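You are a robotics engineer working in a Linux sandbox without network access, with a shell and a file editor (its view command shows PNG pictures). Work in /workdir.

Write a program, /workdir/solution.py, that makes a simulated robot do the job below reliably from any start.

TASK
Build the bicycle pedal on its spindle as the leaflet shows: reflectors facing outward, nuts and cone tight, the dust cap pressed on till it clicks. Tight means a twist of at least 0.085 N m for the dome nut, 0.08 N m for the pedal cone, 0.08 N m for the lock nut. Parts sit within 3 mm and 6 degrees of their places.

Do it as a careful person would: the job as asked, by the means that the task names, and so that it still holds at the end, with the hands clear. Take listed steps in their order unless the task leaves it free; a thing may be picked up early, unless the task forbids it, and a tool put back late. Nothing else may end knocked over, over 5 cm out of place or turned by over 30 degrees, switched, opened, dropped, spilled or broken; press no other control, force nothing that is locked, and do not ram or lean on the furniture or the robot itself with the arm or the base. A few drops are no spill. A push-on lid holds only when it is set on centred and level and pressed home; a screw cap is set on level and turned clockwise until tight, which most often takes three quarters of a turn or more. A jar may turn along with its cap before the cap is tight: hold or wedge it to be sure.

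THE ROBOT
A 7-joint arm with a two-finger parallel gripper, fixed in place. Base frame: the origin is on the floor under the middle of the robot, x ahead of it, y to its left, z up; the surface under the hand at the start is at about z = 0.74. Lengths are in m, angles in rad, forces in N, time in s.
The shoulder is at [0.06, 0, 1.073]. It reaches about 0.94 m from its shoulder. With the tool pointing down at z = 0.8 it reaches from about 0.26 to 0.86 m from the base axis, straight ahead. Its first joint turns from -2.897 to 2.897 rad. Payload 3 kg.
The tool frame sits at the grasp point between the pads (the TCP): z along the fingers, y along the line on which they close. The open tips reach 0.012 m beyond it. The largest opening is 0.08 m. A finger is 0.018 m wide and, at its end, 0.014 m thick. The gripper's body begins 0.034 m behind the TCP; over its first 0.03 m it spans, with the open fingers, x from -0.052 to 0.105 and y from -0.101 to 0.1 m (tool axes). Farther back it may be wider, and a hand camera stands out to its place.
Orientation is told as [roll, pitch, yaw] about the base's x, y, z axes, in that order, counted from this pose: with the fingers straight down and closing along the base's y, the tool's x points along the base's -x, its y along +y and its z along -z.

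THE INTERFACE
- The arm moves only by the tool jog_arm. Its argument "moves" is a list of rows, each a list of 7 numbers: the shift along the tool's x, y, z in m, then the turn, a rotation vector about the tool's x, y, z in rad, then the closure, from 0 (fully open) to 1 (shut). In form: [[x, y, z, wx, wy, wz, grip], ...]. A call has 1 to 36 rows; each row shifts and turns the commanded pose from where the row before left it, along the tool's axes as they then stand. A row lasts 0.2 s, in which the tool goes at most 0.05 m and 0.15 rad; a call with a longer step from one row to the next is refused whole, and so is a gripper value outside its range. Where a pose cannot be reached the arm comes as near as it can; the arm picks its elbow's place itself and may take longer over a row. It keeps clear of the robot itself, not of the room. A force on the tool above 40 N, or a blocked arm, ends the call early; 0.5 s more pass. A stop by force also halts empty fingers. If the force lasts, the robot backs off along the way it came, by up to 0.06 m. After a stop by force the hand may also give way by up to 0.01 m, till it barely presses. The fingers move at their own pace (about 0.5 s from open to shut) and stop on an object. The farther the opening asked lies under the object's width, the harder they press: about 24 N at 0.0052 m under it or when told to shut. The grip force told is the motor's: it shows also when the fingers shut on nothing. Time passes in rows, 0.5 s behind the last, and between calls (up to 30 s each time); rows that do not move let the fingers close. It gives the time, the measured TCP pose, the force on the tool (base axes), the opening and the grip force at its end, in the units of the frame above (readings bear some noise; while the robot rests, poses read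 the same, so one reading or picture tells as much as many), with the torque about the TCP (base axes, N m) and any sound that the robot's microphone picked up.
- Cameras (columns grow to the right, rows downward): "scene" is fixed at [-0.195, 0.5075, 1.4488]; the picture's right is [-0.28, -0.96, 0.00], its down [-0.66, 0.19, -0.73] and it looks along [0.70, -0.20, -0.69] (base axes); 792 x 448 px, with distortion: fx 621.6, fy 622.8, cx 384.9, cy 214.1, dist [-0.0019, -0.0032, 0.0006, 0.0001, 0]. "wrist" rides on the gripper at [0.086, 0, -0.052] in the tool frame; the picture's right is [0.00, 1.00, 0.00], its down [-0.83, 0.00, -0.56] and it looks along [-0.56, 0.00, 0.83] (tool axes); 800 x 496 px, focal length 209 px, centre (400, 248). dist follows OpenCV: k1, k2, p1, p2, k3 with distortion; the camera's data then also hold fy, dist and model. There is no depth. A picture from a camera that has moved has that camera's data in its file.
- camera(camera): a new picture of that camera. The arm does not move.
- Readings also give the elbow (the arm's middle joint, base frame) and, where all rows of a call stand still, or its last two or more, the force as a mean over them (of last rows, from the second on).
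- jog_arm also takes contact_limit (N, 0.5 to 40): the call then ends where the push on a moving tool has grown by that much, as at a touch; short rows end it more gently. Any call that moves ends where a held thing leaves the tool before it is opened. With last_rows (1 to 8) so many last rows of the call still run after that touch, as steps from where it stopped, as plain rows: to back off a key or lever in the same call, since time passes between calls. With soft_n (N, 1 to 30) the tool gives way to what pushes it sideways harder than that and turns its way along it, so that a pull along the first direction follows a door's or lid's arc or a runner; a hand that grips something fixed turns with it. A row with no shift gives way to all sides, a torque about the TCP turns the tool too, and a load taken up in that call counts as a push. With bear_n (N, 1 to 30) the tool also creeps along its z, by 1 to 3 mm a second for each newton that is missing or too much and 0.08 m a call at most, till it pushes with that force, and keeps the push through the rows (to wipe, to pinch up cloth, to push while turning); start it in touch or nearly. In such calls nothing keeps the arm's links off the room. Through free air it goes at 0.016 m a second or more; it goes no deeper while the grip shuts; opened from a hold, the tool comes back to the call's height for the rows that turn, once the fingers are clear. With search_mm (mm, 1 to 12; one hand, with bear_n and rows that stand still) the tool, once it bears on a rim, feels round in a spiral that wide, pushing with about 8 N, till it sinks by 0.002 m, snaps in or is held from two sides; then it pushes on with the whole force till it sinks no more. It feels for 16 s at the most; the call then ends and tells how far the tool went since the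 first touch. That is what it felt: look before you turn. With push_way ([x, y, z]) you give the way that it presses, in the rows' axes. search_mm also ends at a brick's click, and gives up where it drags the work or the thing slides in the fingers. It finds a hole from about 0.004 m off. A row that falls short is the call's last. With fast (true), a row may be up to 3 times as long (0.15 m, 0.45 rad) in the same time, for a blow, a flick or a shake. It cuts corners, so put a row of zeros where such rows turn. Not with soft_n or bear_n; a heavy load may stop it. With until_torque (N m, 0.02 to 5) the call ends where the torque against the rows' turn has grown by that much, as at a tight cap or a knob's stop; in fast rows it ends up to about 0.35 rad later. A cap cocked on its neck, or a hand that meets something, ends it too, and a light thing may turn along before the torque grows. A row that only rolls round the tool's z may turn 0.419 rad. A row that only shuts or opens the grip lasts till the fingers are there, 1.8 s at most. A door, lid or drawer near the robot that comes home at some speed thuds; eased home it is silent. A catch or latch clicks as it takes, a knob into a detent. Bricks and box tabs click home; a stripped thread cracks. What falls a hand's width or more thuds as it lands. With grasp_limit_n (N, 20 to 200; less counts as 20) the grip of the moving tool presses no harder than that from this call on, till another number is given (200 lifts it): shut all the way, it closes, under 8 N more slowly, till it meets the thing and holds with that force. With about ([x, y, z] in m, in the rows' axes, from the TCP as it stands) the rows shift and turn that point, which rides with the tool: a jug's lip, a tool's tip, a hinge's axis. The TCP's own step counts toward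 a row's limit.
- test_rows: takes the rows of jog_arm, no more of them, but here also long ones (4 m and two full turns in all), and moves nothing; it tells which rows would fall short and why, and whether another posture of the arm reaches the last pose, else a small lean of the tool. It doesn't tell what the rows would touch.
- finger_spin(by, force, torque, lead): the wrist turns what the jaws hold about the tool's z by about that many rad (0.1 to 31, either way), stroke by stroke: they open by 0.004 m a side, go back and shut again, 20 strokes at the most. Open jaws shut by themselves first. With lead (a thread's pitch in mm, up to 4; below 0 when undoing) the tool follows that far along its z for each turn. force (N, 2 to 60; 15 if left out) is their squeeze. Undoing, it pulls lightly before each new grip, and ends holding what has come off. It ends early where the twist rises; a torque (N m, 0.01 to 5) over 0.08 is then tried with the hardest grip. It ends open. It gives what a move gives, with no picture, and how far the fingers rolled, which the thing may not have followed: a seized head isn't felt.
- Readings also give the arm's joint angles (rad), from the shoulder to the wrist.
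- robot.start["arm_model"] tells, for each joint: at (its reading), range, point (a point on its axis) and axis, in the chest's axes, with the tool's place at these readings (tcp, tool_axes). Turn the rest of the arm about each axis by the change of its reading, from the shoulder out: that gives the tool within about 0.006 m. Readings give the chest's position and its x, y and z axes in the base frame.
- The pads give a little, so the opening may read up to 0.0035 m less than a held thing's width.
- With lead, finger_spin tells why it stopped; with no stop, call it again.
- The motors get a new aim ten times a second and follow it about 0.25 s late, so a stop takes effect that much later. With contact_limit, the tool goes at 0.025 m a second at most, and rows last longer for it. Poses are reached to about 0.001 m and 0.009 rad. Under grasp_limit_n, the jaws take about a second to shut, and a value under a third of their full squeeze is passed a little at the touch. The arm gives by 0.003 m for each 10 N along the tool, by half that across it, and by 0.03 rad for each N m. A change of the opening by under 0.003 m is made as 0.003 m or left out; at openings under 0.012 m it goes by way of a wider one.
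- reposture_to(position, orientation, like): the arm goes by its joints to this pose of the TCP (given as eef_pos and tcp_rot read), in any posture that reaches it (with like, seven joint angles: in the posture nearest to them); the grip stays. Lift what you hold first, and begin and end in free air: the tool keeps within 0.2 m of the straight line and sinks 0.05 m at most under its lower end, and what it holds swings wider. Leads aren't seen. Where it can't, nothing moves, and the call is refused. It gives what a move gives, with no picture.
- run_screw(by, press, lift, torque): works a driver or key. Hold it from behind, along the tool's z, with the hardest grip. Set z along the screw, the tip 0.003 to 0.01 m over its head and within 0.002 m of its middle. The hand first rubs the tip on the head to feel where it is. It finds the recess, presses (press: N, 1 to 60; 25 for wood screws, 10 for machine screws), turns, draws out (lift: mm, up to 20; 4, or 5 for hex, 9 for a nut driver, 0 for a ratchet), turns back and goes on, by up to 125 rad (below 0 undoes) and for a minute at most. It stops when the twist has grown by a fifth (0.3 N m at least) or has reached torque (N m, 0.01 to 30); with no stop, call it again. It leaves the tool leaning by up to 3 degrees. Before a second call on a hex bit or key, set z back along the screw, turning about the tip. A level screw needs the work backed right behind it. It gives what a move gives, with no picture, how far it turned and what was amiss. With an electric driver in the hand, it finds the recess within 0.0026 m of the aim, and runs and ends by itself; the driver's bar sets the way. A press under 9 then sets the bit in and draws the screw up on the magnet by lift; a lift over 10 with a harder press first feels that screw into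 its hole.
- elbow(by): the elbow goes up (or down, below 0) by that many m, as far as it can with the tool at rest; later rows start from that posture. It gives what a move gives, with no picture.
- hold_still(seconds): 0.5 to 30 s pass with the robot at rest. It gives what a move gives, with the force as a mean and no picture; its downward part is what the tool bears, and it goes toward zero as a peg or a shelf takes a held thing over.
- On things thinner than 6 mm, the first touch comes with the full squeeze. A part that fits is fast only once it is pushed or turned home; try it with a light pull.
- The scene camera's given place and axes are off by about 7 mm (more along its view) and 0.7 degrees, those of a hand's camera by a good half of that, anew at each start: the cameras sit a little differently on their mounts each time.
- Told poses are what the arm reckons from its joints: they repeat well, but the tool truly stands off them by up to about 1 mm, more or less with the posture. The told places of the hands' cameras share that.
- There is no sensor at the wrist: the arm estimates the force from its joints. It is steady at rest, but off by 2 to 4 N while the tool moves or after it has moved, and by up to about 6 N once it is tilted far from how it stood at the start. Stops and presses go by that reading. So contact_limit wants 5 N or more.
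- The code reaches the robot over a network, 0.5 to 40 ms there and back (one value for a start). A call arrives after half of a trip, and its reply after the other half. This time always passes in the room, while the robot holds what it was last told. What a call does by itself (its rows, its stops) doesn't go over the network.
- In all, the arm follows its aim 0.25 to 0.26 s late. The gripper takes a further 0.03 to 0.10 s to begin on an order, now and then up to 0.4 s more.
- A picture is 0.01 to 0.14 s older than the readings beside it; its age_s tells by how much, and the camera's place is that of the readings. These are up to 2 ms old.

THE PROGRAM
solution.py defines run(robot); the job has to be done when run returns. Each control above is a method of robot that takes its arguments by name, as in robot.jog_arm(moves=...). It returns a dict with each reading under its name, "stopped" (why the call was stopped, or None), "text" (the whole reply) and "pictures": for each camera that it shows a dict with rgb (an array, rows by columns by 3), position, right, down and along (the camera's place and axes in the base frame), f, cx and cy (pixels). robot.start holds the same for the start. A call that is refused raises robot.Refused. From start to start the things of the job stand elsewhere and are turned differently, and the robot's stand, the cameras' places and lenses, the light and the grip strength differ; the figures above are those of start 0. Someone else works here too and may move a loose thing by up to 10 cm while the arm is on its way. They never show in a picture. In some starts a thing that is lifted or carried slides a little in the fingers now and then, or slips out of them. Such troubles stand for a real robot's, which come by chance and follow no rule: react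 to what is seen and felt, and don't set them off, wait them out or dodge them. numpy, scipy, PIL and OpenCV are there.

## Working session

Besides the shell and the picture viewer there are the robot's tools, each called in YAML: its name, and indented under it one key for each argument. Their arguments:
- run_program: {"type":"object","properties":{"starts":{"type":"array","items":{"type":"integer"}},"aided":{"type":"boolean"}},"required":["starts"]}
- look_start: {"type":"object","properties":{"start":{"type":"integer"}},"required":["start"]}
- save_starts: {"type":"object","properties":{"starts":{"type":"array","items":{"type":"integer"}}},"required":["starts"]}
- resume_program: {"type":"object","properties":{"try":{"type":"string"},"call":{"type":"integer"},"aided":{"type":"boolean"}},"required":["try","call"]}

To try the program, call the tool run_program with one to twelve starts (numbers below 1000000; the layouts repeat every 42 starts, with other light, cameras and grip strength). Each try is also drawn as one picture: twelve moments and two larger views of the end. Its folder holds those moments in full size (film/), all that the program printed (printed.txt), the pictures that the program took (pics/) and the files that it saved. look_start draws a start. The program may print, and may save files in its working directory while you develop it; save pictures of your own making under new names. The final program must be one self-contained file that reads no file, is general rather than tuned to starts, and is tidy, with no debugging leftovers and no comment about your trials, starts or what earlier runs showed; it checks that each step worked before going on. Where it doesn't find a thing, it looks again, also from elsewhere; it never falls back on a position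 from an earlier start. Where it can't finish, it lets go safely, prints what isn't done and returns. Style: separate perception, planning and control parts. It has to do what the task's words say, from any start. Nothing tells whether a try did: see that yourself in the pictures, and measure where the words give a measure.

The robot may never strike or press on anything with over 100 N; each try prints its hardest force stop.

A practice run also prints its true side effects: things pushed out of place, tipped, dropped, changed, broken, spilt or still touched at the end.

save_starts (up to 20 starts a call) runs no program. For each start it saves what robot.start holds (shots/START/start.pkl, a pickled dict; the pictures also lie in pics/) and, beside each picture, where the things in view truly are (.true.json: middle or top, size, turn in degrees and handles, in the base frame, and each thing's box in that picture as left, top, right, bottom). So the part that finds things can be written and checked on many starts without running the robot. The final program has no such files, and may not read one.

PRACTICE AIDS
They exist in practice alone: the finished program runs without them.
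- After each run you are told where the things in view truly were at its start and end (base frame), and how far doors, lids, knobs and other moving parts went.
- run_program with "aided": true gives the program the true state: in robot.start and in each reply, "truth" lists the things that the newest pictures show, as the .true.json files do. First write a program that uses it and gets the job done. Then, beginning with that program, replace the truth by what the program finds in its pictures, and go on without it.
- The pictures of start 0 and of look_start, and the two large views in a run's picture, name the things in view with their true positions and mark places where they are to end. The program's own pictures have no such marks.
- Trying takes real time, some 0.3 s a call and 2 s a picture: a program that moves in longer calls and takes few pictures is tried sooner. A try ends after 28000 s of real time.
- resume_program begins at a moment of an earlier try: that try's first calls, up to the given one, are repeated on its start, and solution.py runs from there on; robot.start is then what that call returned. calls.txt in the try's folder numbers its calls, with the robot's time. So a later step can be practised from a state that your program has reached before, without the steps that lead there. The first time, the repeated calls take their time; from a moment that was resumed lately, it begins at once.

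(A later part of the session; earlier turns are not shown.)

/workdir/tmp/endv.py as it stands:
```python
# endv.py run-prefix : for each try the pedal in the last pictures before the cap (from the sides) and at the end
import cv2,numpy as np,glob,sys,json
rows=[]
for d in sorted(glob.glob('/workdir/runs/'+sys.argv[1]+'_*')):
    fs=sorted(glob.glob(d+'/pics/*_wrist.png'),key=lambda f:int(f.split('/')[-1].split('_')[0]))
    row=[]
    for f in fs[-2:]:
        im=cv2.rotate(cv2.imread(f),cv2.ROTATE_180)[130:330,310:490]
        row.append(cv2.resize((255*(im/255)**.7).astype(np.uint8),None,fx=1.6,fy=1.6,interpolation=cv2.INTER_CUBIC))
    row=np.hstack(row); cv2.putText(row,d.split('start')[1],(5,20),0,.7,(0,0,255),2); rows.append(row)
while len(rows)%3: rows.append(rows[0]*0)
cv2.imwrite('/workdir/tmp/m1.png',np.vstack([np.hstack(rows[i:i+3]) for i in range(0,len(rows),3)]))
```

run_program:
  starts: [1116,1117,1118,1119,1120,1121,1122,1123,1124,1125,1126,1127]

```text
start 1116: the program ran to its end; ended at 1450 s after 560 calls; force stops 0; side effects: none; picture: runs/062_start1116/film.png
truly, at the start (base frame, m): pedal ball race middle [0.459, 0.364, 0.762], turned -28.0 degrees; pedal ball race middle [0.483, 0.423, 0.762], turned -28.0 degrees; pedal frame middle [0.243, 0.34, 0.782], turned 75.0 degrees; rubber tread middle [0.13, 0.679, 0.774], turned -30.0 degrees; pedal reflector middle [0.377, 0.479, 0.779], turned 152.0 degrees; rubber tread middle [0.099, 0.609, 0.774], turned -55.0 degrees; pedal reflector middle [0.421, 0.456, 0.779], turned -28.0 degrees; end plate middle [0.377, 0.406, 0.764], turned -28.0 degrees; dome nut middle [0.318, 0.272, 0.747], turned -159.0 degrees; dome nut middle [0.335, 0.599, 0.747], turned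 -173.0 degrees; pedal cone middle [0.056, 0.534, 0.745], turned 122.0 degrees; lock nut middle [0.167, 0.543, 0.744], turned 25.0 degrees; dust cap middle [0.213, 0.431, 0.757], turned 145.0 degrees
truly, at the end (base frame, m): pedal frame middle [0.253, 0.536, 0.821], turned 135.0 degrees; rubber tread middle [0.233, 0.558, 0.816], turned 132.0 degrees; rubber tread middle [0.274, 0.516, 0.816], turned -47.0 degrees; pedal reflector middle [0.281, 0.508, 0.819], turned -48.0 degrees; end plate middle [0.253, 0.536, 0.852], turned -45.0 degrees; dome nut middle [0.234, 0.556, 0.861], turned -94.0 degrees; dome nut middle [0.273, 0.516, 0.861], turned 128.0 degrees; dust cap middle [0.253, 0.536, 0.872], turned 159.0 degrees; pedal parts board middle [0.418, 0.418, 0.753], turned -28.0 degrees; pedal leaflet middle [0.515, 0.68, 0.873], turned -36.0 degrees
The pedal is built.

start 1117: the program ran to its end; ended at 1667 s after 698 calls; force stops 0; side effects: none; picture: runs/062_start1117/film.png
truly, at the start (base frame, m): pedal ball race middle [0.542, 0.48, 0.762], turned -40.0 degrees; pedal ball race middle [0.577, 0.533, 0.762], turned -40.0 degrees; pedal frame middle [0.219, 0.725, 0.782], turned -61.0 degrees; rubber tread middle [0.022, 0.698, 0.774], turned -147.0 degrees; pedal reflector middle [0.485, 0.61, 0.779], turned 140.0 degrees; rubber tread middle [0.397, 0.673, 0.774], turned 64.0 degrees; pedal reflector middle [0.524, 0.578, 0.779], turned -40.0 degrees; end plate middle [0.471, 0.538, 0.764], turned -40.0 degrees; dome nut middle [0.358, 0.524, 0.747], turned 49.0 degrees; dome nut middle [0.302, 0.5, 0.747], turned -30.0 degrees; pedal cone middle [0.363, 0.318, 0.745], turned -24.0 degrees; lock nut middle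 [0.299, 0.44, 0.744], turned 52.0 degrees; dust cap middle [0.146, 0.659, 0.757], turned -33.0 degrees
truly, at the end (base frame, m): pedal frame middle [0.324, 0.606, 0.821], turned -43.0 degrees; rubber tread middle [0.303, 0.627, 0.816], turned 138.0 degrees; pedal reflector middle [0.352, 0.58, 0.819], turned -43.0 degrees; rubber tread middle [0.345, 0.587, 0.816], turned -44.0 degrees; end plate middle [0.323, 0.606, 0.852], turned -43.0 degrees; dome nut middle [0.345, 0.587, 0.861], turned 89.0 degrees; dome nut middle [0.304, 0.626, 0.861], turned 16.0 degrees; dust cap middle [0.324, 0.606, 0.872], turned -61.0 degrees; pedal parts board middle [0.513, 0.542, 0.753], turned -40.0 degrees; pedal leaflet middle [0.558, 0.827, 0.873], turned -34.0 degrees
Setback: the jaws closed to 0.0 mm on the dome nut.
Setback: the part has left the fingers.
The pedal is built.

start 1118: the program ran to its end; ended at 1490 s after 580 calls; force stops 0; side effects: none; picture: runs/062_start1118/film.png
truly, at the start (base frame, m): pedal ball race middle [0.574, 0.378, 0.762], turned -38.0 degrees; pedal ball race middle [0.608, 0.431, 0.762], turned -38.0 degrees; pedal frame middle [0.262, 0.519, 0.782], turned -178.0 degrees; rubber tread middle [0.284, 0.372, 0.774], turned 84.0 degrees; pedal reflector middle [0.514, 0.506, 0.779], turned 142.0 degrees; rubber tread middle [0.413, 0.378, 0.774], turned -173.0 degrees; pedal reflector middle [0.553, 0.475, 0.779], turned -38.0 degrees; end plate middle [0.501, 0.433, 0.764], turned -38.0 degrees; dome nut middle [0.218, 0.579, 0.747], turned -34.0 degrees; dome nut middle [0.355, 0.612, 0.747], turned -37.0 degrees; pedal cone middle [0.526, 0.306, 0.745], turned 84.0 degrees; lock nut middle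 [0.405, 0.296, 0.744], turned -104.0 degrees; dust cap middle [0.103, 0.619, 0.757], turned 157.0 degrees
truly, at the end (base frame, m): pedal frame middle [0.395, 0.536, 0.821], turned 136.0 degrees; rubber tread middle [0.374, 0.556, 0.816], turned 138.0 degrees; pedal reflector middle [0.367, 0.563, 0.819], turned 139.0 degrees; rubber tread middle [0.416, 0.516, 0.816], turned -44.0 degrees; end plate middle [0.394, 0.536, 0.852], turned -43.0 degrees; dome nut middle [0.374, 0.555, 0.861], turned -10.0 degrees; dome nut middle [0.415, 0.517, 0.861], turned 119.0 degrees; dust cap middle [0.395, 0.536, 0.872], turned 129.0 degrees; pedal parts board middle [0.542, 0.438, 0.753], turned -39.0 degrees; pedal leaflet middle [0.529, 0.804, 0.873], turned -34.0 degrees
The pedal is built.

start 1119: the program ran to its end; ended at 1747 s after 780 calls; force stops 0; side effects: none; picture: runs/062_start1119/film.png
truly, at the start (base frame, m): pedal ball race middle [0.573, 0.44, 0.762], turned -45.0 degrees; pedal ball race middle [0.612, 0.49, 0.762], turned -45.0 degrees; pedal frame middle [0.25, 0.784, 0.782], turned 159.0 degrees; rubber tread middle [0.427, 0.781, 0.774], turned 19.0 degrees; pedal reflector middle [0.527, 0.574, 0.779], turned 135.0 degrees; rubber tread middle [0.279, 0.646, 0.774], turned 71.0 degrees; pedal reflector middle [0.562, 0.539, 0.779], turned -45.0 degrees; end plate middle [0.506, 0.503, 0.764], turned -45.0 degrees; dome nut middle [0.456, 0.682, 0.747], turned -41.0 degrees; dome nut middle [0.412, 0.476, 0.747], turned -169.0 degrees; pedal cone middle [0.673, 0.631, 0.745], turned -19.0 degrees; lock nut middle [0.533, 0.386, 0.744], turned -51.0 degrees; dust cap middle [0.211, 0.56, 0.757], turned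 -51.0 degrees
truly, at the end (base frame, m): pedal frame middle [0.395, 0.606, 0.821], turned 134.0 degrees; rubber tread middle [0.375, 0.627, 0.816], turned 138.0 degrees; pedal reflector middle [0.422, 0.577, 0.819], turned -47.0 degrees; rubber tread middle [0.416, 0.585, 0.816], turned -47.0 degrees; end plate middle [0.395, 0.606, 0.852], turned -46.0 degrees; dome nut middle [0.414, 0.586, 0.861], turned -114.0 degrees; dome nut middle [0.375, 0.626, 0.861], turned -130.0 degrees; dust cap middle [0.395, 0.606, 0.872], turned -67.0 degrees; pedal parts board middle [0.549, 0.503, 0.753], turned -45.0 degrees; pedal leaflet middle [0.565, 0.886, 0.873], turned -42.0 degrees
The pedal is built.

start 1120: the program ran to its end; ended at 1568 s after 639 calls; force stops 0; side effects: none; picture: runs/062_start1120/film.png
truly, at the start (base frame, m): pedal ball race middle [0.806, -0.065, 0.762], turned -81.0 degrees; pedal ball race middle [0.867, -0.049, 0.762], turned -81.0 degrees; pedal frame middle [0.621, 0.007, 0.782], turned -99.0 degrees; rubber tread middle [0.603, 0.095, 0.774], turned 58.0 degrees; pedal reflector middle [0.848, 0.07, 0.779], turned 99.0 degrees; rubber tread middle [0.761, 0.426, 0.774], turned -123.0 degrees; pedal reflector middle [0.856, 0.02, 0.779], turned -81.0 degrees; end plate middle [0.79, 0.025, 0.764], turned -81.0 degrees; dome nut middle [0.838, 0.261, 0.747], turned 109.0 degrees; dome nut middle [0.681, 0.137, 0.747], turned -112.0 degrees; pedal cone middle [0.877, 0.13, 0.745], turned -145.0 degrees; lock nut middle [0.668, 0.192, 0.744], turned -81.0 degrees; dust cap middle [0.768, 0.332, 0.757], turned -80.0 degrees
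truly, at the end (base frame, m): pedal frame middle [0.757, 0.151, 0.821], turned -89.0 degrees; rubber tread middle [0.758, 0.18, 0.816], turned 90.0 degrees; rubber tread middle [0.758, 0.122, 0.816], turned -90.0 degrees; pedal reflector middle [0.757, 0.113, 0.819], turned -90.0 degrees; end plate middle [0.757, 0.151, 0.852], turned -89.0 degrees; dome nut middle [0.758, 0.123, 0.861], turned -145.0 degrees; dome nut middle [0.757, 0.179, 0.861], turned -10.0 degrees; dust cap middle [0.757, 0.151, 0.872], turned -94.0 degrees; pedal parts board middle [0.824, 0.0, 0.753], turned -81.0 degrees; pedal leaflet middle [1.08, 0.093, 0.873], turned -82.0 degrees
Setback: the dome nut is not where it was.
The pedal is built.

start 1121: the program ran to its end; ended at 905 s after 464 calls; force stops 1, the hardest at 40 N; side effects: none; picture: runs/062_start1121/film.png
truly, at the start (base frame, m): pedal ball race middle [0.466, 0.392, 0.762], turned -39.0 degrees; pedal ball race middle [0.5, 0.445, 0.762], turned -39.0 degrees; pedal frame middle [0.094, 0.639, 0.782], turned -46.0 degrees; rubber tread middle [0.222, 0.555, 0.774], turned 145.0 degrees; pedal reflector middle [0.407, 0.521, 0.779], turned 141.0 degrees; rubber tread middle [0.322, 0.765, 0.774], turned 161.0 degrees; pedal reflector middle [0.446, 0.489, 0.779], turned -39.0 degrees; end plate middle [0.393, 0.448, 0.764], turned -39.0 degrees; dome nut middle [0.358, 0.624, 0.747], turned -146.0 degrees; dome nut middle [0.221, 0.619, 0.747], turned -42.0 degrees; pedal cone middle [0.524, 0.53, 0.745], turned -21.0 degrees; lock nut middle [0.594, 0.472, 0.744], turned 134.0 degrees; dust cap middle [0.117, 0.505, 0.757], turned 43.0 degrees
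truly, at the end (base frame, m): pedal ball race middle [0.5, 0.445, 0.762], turned -39.0 degrees; pedal frame middle [0.289, 0.569, 0.85], turned -78.0 degrees; rubber tread middle [0.295, 0.541, 0.842], turned -73.0 degrees; rubber tread middle [0.283, 0.598, 0.847], turned 116.0 degrees; pedal reflector middle [0.298, 0.531, 0.845], turned -73.0 degrees; end plate middle [0.289, 0.567, 0.88], turned -77.0 degrees; dome nut middle [0.284, 0.593, 0.892], turned -82.0 degrees; dome nut middle [0.045, 0.727, 0.747], turned 139.0 degrees; pedal cone middle [0.524, 0.53, 0.745], turned -21.0 degrees; lock nut middle [0.594, 0.472, 0.744], turned 134.0 degrees; dust cap middle [0.117, 0.505, 0.757], turned 43.0 degrees; pedal parts board middle [0.436, 0.453, 0.753], turned -39.0 degrees; pedal leaflet middle [0.509, 0.816, 0.873], turned -37.0 degrees
Setback: the pictures of the stand do not agree.
Setback: the part has left the fingers.
Setback: the jaws closed to 0.0 mm on the dome nut.
Setback: the hand does not come down to the part.
Setback: the hand does not come down to the part.
Setback: the hand does not come down to the part.
Setback: the hand does not come down to the part.
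Setback: the hand does not come down to the part.
Setback: the hand does not come down to the part.
Setback: the hand does not come down to the part.
Setback: the hand does not come down to the part.
Setback: the hand does not come down to the part.
Setback: the hand does not come down to the part.
Stopped: there were too many setbacks.
Not done: the dome nut is not fitted; the upper ball race is not fitted; the cone is not fitted; the lock nut is not fitted; the dust cap is not fitted; a tread stands 11 degrees askew; a tread stands 34 degrees askew.

start 1122: the program ran to its end; ended at 1498 s after 601 calls; force stops 0; side effects: none; picture: runs/062_start1122/film.png
truly, at the start (base frame, m): pedal ball race middle [0.475, 0.465, 0.762], turned -45.0 degrees; pedal ball race middle [0.515, 0.515, 0.762], turned -45.0 degrees; pedal frame middle [0.168, 0.738, 0.782], turned 23.0 degrees; rubber tread middle [0.177, 0.597, 0.774], turned -154.0 degrees; pedal reflector middle [0.43, 0.6, 0.779], turned 135.0 degrees; rubber tread middle [0.346, 0.662, 0.774], turned -167.0 degrees; pedal reflector middle [0.465, 0.564, 0.779], turned -45.0 degrees; end plate middle [0.409, 0.529, 0.764], turned -45.0 degrees; dome nut middle [0.37, 0.393, 0.747], turned -101.0 degrees; dome nut middle [0.277, 0.553, 0.747], turned -74.0 degrees; pedal cone middle [0.247, 0.493, 0.745], turned -22.0 degrees; lock nut middle [0.208, 0.692, 0.744], turned 48.0 degrees; dust cap middle [0.051, 0.8, 0.757], turned 140.0 degrees
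truly, at the end (base frame, m): pedal frame middle [0.289, 0.642, 0.821], turned -44.0 degrees; rubber tread middle [0.31, 0.622, 0.816], turned -44.0 degrees; rubber tread middle [0.267, 0.662, 0.816], turned 139.0 degrees; end plate middle [0.289, 0.641, 0.852], turned -43.0 degrees; dome nut middle [0.269, 0.661, 0.861], turned -41.0 degrees; dome nut middle [0.309, 0.622, 0.861], turned -22.0 degrees; dust cap middle [0.289, 0.642, 0.872], turned 129.0 degrees; pedal leaflet middle [0.53, 0.793, 0.873], turned -35.0 degrees; pedal parts board middle [0.451, 0.529, 0.753], turned -45.0 degrees
The pedal is built.

start 1123: the program ran to its end; ended at 1404 s after 533 calls; force stops 0; side effects: none; picture: runs/062_start1123/film.png
truly, at the start (base frame, m): pedal ball race middle [0.458, 0.385, 0.762], turned -32.0 degrees; pedal ball race middle [0.485, 0.442, 0.762], turned -32.0 degrees; pedal frame middle [0.24, 0.741, 0.782], turned 146.0 degrees; rubber tread middle [0.116, 0.541, 0.774], turned 18.0 degrees; pedal reflector middle [0.383, 0.506, 0.779], turned 148.0 degrees; rubber tread middle [0.127, 0.732, 0.774], turned -64.0 degrees; pedal reflector middle [0.426, 0.479, 0.779], turned -32.0 degrees; end plate middle [0.379, 0.432, 0.764], turned -32.0 degrees; dome nut middle [0.259, 0.353, 0.747], turned -145.0 degrees; dome nut middle [0.179, 0.497, 0.747], turned 155.0 degrees; pedal cone middle [0.57, 0.48, 0.745], turned -118.0 degrees; lock nut middle [0.241, 0.474, 0.744], turned 77.0 degrees; dust cap middle [0.018, 0.597, 0.757], turned -75.0 degrees; pedal parts board middle [0.42, 0.442, 0.753], turned -32.0 degrees
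truly, at the end (base frame, m): pedal frame middle [0.289, 0.571, 0.821], turned 134.0 degrees; rubber tread middle [0.268, 0.592, 0.816], turned 134.0 degrees; pedal reflector middle [0.261, 0.599, 0.819], turned 134.0 degrees; rubber tread middle [0.308, 0.549, 0.816], turned -47.0 degrees; end plate middle [0.288, 0.57, 0.852], turned -46.0 degrees; dome nut middle [0.269, 0.591, 0.861], turned -108.0 degrees; dome nut middle [0.308, 0.551, 0.861], turned -158.0 degrees; dust cap middle [0.289, 0.571, 0.872], turned -91.0 degrees; pedal parts board middle [0.419, 0.442, 0.753], turned -32.0 degrees; pedal leaflet middle [0.493, 0.798, 0.873], turned -32.0 degrees
The pedal is built.

start 1124: the program ran to its end; ended at 1590 s after 610 calls; force stops 0; side effects: none; picture: runs/062_start1124/film.png
truly, at the start (base frame, m): pedal ball race middle [0.434, 0.282, 0.762], turned -63.0 degrees; pedal ball race middle [0.487, 0.318, 0.762], turned -63.0 degrees; pedal frame middle [-0.035, 0.606, 0.782], turned 114.0 degrees; rubber tread middle [0.177, 0.466, 0.774], turned -76.0 degrees; pedal reflector middle [0.432, 0.424, 0.779], turned 117.0 degrees; rubber tread middle [0.215, 0.374, 0.774], turned -56.0 degrees; pedal reflector middle [0.455, 0.38, 0.779], turned -63.0 degrees; end plate middle [0.39, 0.363, 0.764], turned -63.0 degrees; dome nut middle [0.182, 0.604, 0.747], turned -173.0 degrees; dome nut middle [0.12, 0.465, 0.747], turned -144.0 degrees; pedal cone middle [0.369, 0.182, 0.745], turned 154.0 degrees; lock nut middle [0.431, 0.6, 0.744], turned -144.0 degrees; dust cap middle [0.236, 0.686, 0.757], turned -118.0 degrees; pedal parts board middle [0.431, 0.35, 0.753], turned -63.0 degrees; pedal leaflet middle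 [0.56, 0.675, 0.873], turned -49.0 degrees
truly, at the end (base frame, m): pedal frame middle [0.289, 0.501, 0.821], turned 136.0 degrees; rubber tread middle [0.31, 0.481, 0.816], turned -45.0 degrees; pedal reflector middle [0.317, 0.474, 0.819], turned -45.0 degrees; rubber tread middle [0.268, 0.521, 0.816], turned 136.0 degrees; end plate middle [0.289, 0.501, 0.852], turned -44.0 degrees; dome nut middle [0.309, 0.481, 0.861], turned -150.0 degrees; dome nut middle [0.269, 0.52, 0.861], turned -119.0 degrees; dust cap middle [0.289, 0.501, 0.872], turned -131.0 degrees; pedal parts board middle [0.431, 0.351, 0.753], turned -63.0 degrees; pedal leaflet middle [0.56, 0.675, 0.873], turned -49.0 degrees
The pedal is built.

start 1125: the program ran to its end; ended at 1530 s after 620 calls; force stops 0; side effects: none; picture: runs/062_start1125/film.png
truly, at the start (base frame, m): pedal ball race middle [0.335, 0.43, 0.762], turned -56.0 degrees; pedal ball race middle [0.383, 0.471, 0.762], turned -56.0 degrees; pedal frame middle [0.244, 0.37, 0.782], turned -145.0 degrees; rubber tread middle [0.1, 0.505, 0.774], turned 117.0 degrees; pedal reflector middle [0.317, 0.571, 0.779], turned 124.0 degrees; rubber tread middle [0.292, 0.746, 0.774], turned 68.0 degrees; pedal reflector middle [0.344, 0.529, 0.779], turned -56.0 degrees; end plate middle [0.282, 0.505, 0.764], turned -56.0 degrees; dome nut middle [0.318, 0.781, 0.747], turned 63.0 degrees; dome nut middle [0.561, 0.559, 0.747], turned -89.0 degrees; pedal cone middle [0.464, 0.572, 0.745], turned -89.0 degrees; lock nut middle [0.146, 0.457, 0.744], turned 1.0 degrees; dust cap middle [0.086, 0.693, 0.757], turned 86.0 degrees; pedal parts board middle [0.324, 0.497, 0.753], turned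 -56.0 degrees
truly, at the end (base frame, m): pedal frame middle [0.218, 0.642, 0.821], turned -45.0 degrees; rubber tread middle [0.197, 0.662, 0.816], turned 136.0 degrees; pedal reflector middle [0.19, 0.669, 0.819], turned 136.0 degrees; rubber tread middle [0.238, 0.621, 0.816], turned -46.0 degrees; end plate middle [0.218, 0.642, 0.852], turned -45.0 degrees; dome nut middle [0.198, 0.661, 0.861], turned 107.0 degrees; dome nut middle [0.238, 0.622, 0.861], turned -98.0 degrees; dust cap middle [0.218, 0.642, 0.872], turned 72.0 degrees; pedal parts board middle [0.324, 0.497, 0.753], turned -56.0 degrees; pedal leaflet middle [0.414, 0.918, 0.873], turned -39.0 degrees
Setback: the jaws closed to 0.0 mm on the lock nut.
The pedal is built.

start 1126: the program ran to its end; ended at 1644 s after 686 calls; force stops 0; side effects: none; picture: runs/062_start1126/film.png
truly, at the start (base frame, m): pedal ball race middle [0.558, 0.304, 0.762], turned -38.0 degrees; pedal ball race middle [0.592, 0.358, 0.762], turned -38.0 degrees; pedal frame middle [0.226, 0.549, 0.782], turned 73.0 degrees; rubber tread middle [0.298, 0.475, 0.774], turned -45.0 degrees; pedal reflector middle [0.498, 0.432, 0.779], turned 142.0 degrees; rubber tread middle [0.151, 0.591, 0.774], turned 16.0 degrees; pedal reflector middle [0.537, 0.401, 0.779], turned -38.0 degrees; end plate middle [0.485, 0.359, 0.764], turned -38.0 degrees; dome nut middle [0.475, 0.572, 0.747], turned 62.0 degrees; dome nut middle [0.401, 0.641, 0.747], turned 41.0 degrees; pedal cone middle [0.395, 0.263, 0.745], turned -159.0 degrees; lock nut middle [0.446, 0.267, 0.744], turned -32.0 degrees; dust cap middle [0.298, 0.607, 0.757], turned 157.0 degrees; pedal parts board middle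 [0.527, 0.364, 0.753], turned -38.0 degrees
truly, at the end (base frame, m): pedal frame middle [0.359, 0.501, 0.821], turned 137.0 degrees; rubber tread middle [0.38, 0.48, 0.816], turned -46.0 degrees; pedal reflector middle [0.33, 0.527, 0.819], turned 138.0 degrees; rubber tread middle [0.337, 0.521, 0.816], turned 138.0 degrees; end plate middle [0.359, 0.501, 0.852], turned -44.0 degrees; dome nut middle [0.339, 0.52, 0.861], turned -145.0 degrees; dome nut middle [0.38, 0.481, 0.861], turned 34.0 degrees; dust cap middle [0.359, 0.501, 0.872], turned 114.0 degrees; pedal parts board middle [0.527, 0.364, 0.753], turned -38.0 degrees; pedal leaflet middle [0.531, 0.824, 0.873], turned -44.0 degrees
Setback: the part has left the fingers.
Setback: the part has left the fingers.
The pedal is built.

start 1127: the program ran to its end; ended at 1533 s after 599 calls; force stops 0; side effects: none; picture: runs/062_start1127/film.png
truly, at the start (base frame, m): pedal ball race middle [0.595, 0.045, 0.762], turned -95.0 degrees; pedal ball race middle [0.659, 0.047, 0.762], turned -95.0 degrees; pedal frame middle [0.547, 0.409, 0.782], turned 125.0 degrees; rubber tread middle [0.7, 0.582, 0.774], turned -88.0 degrees; pedal reflector middle [0.67, 0.166, 0.779], turned 85.0 degrees; rubber tread middle [0.455, 0.652, 0.774], turned 21.0 degrees; pedal reflector middle [0.665, 0.116, 0.779], turned -95.0 degrees; end plate middle [0.602, 0.137, 0.764], turned -95.0 degrees; dome nut middle [0.433, 0.144, 0.747], turned 172.0 degrees; dome nut middle [0.497, 0.095, 0.747], turned 175.0 degrees; pedal cone middle [0.438, 0.303, 0.745], turned 42.0 degrees; lock nut middle [0.659, 0.323, 0.744], turned -73.0 degrees; dust cap middle [0.651, 0.465, 0.757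], turned 76.0 degrees
truly, at the end (base frame, m): pedal frame middle [0.608, 0.3, 0.821], turned 92.0 degrees; rubber tread middle [0.607, 0.328, 0.816], turned 91.0 degrees; pedal reflector middle [0.609, 0.261, 0.819], turned -89.0 degrees; rubber tread middle [0.609, 0.271, 0.816], turned -89.0 degrees; end plate middle [0.608, 0.299, 0.852], turned -88.0 degrees; dome nut middle [0.607, 0.328, 0.861], turned -141.0 degrees; dome nut middle [0.609, 0.272, 0.861], turned -145.0 degrees; dust cap middle [0.608, 0.3, 0.872], turned 34.0 degrees; pedal leaflet middle [0.823, 0.29, 0.873], turned -91.0 degrees; pedal parts board middle [0.629, 0.105, 0.753], turned -95.0 degrees
The pedal is built.
```

```bash
cd /workdir && cmp solution.py tmp/final_062.py && echo same && python3 tmp/endv.py 062 && ls runs/062_start1121 && cat runs/062_start1121/printed.txt && wc -l src/*.py solution.py
```

```text
same
calls.txt
film
film.png
pics
printed.txt
solution.py
Setback: the pictures of the stand do not agree.
Setback: the part has left the fingers.
Setback: the jaws closed to 0.0 mm on the dome nut.
Setback: the hand does not come down to the part.
Setback: the hand does not come down to the part.
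Setback: the hand does not come down to the part.
Setback: the hand does not come down to the part.
Setback: the hand does not come down to the part.
Setback: the hand does not come down to the part.
Setback: the hand does not come down to the part.
Setback: the hand does not come down to the part.
Setback: the hand does not come down to the part.
Setback: the hand does not come down to the part.
Stopped: there were too many setbacks.
Not done: the dome nut is not fitted; the upper ball race is not fitted; the cone is not fitted; the lock nut is not fitted; the dust cap is not fitted; a tread stands 11 degrees askew; a tread stands 34 degrees askew.
   355 src/a_geometry.py
   100 src/a_kit.py
   181 src/b_fitting.py
   535 src/c_search.py
   462 src/d_planning.py
   190 src/e_arm.py
   456 src/f_workshop.py
   363 src/g_job.py
  2598 solution.py
  5240 total
```

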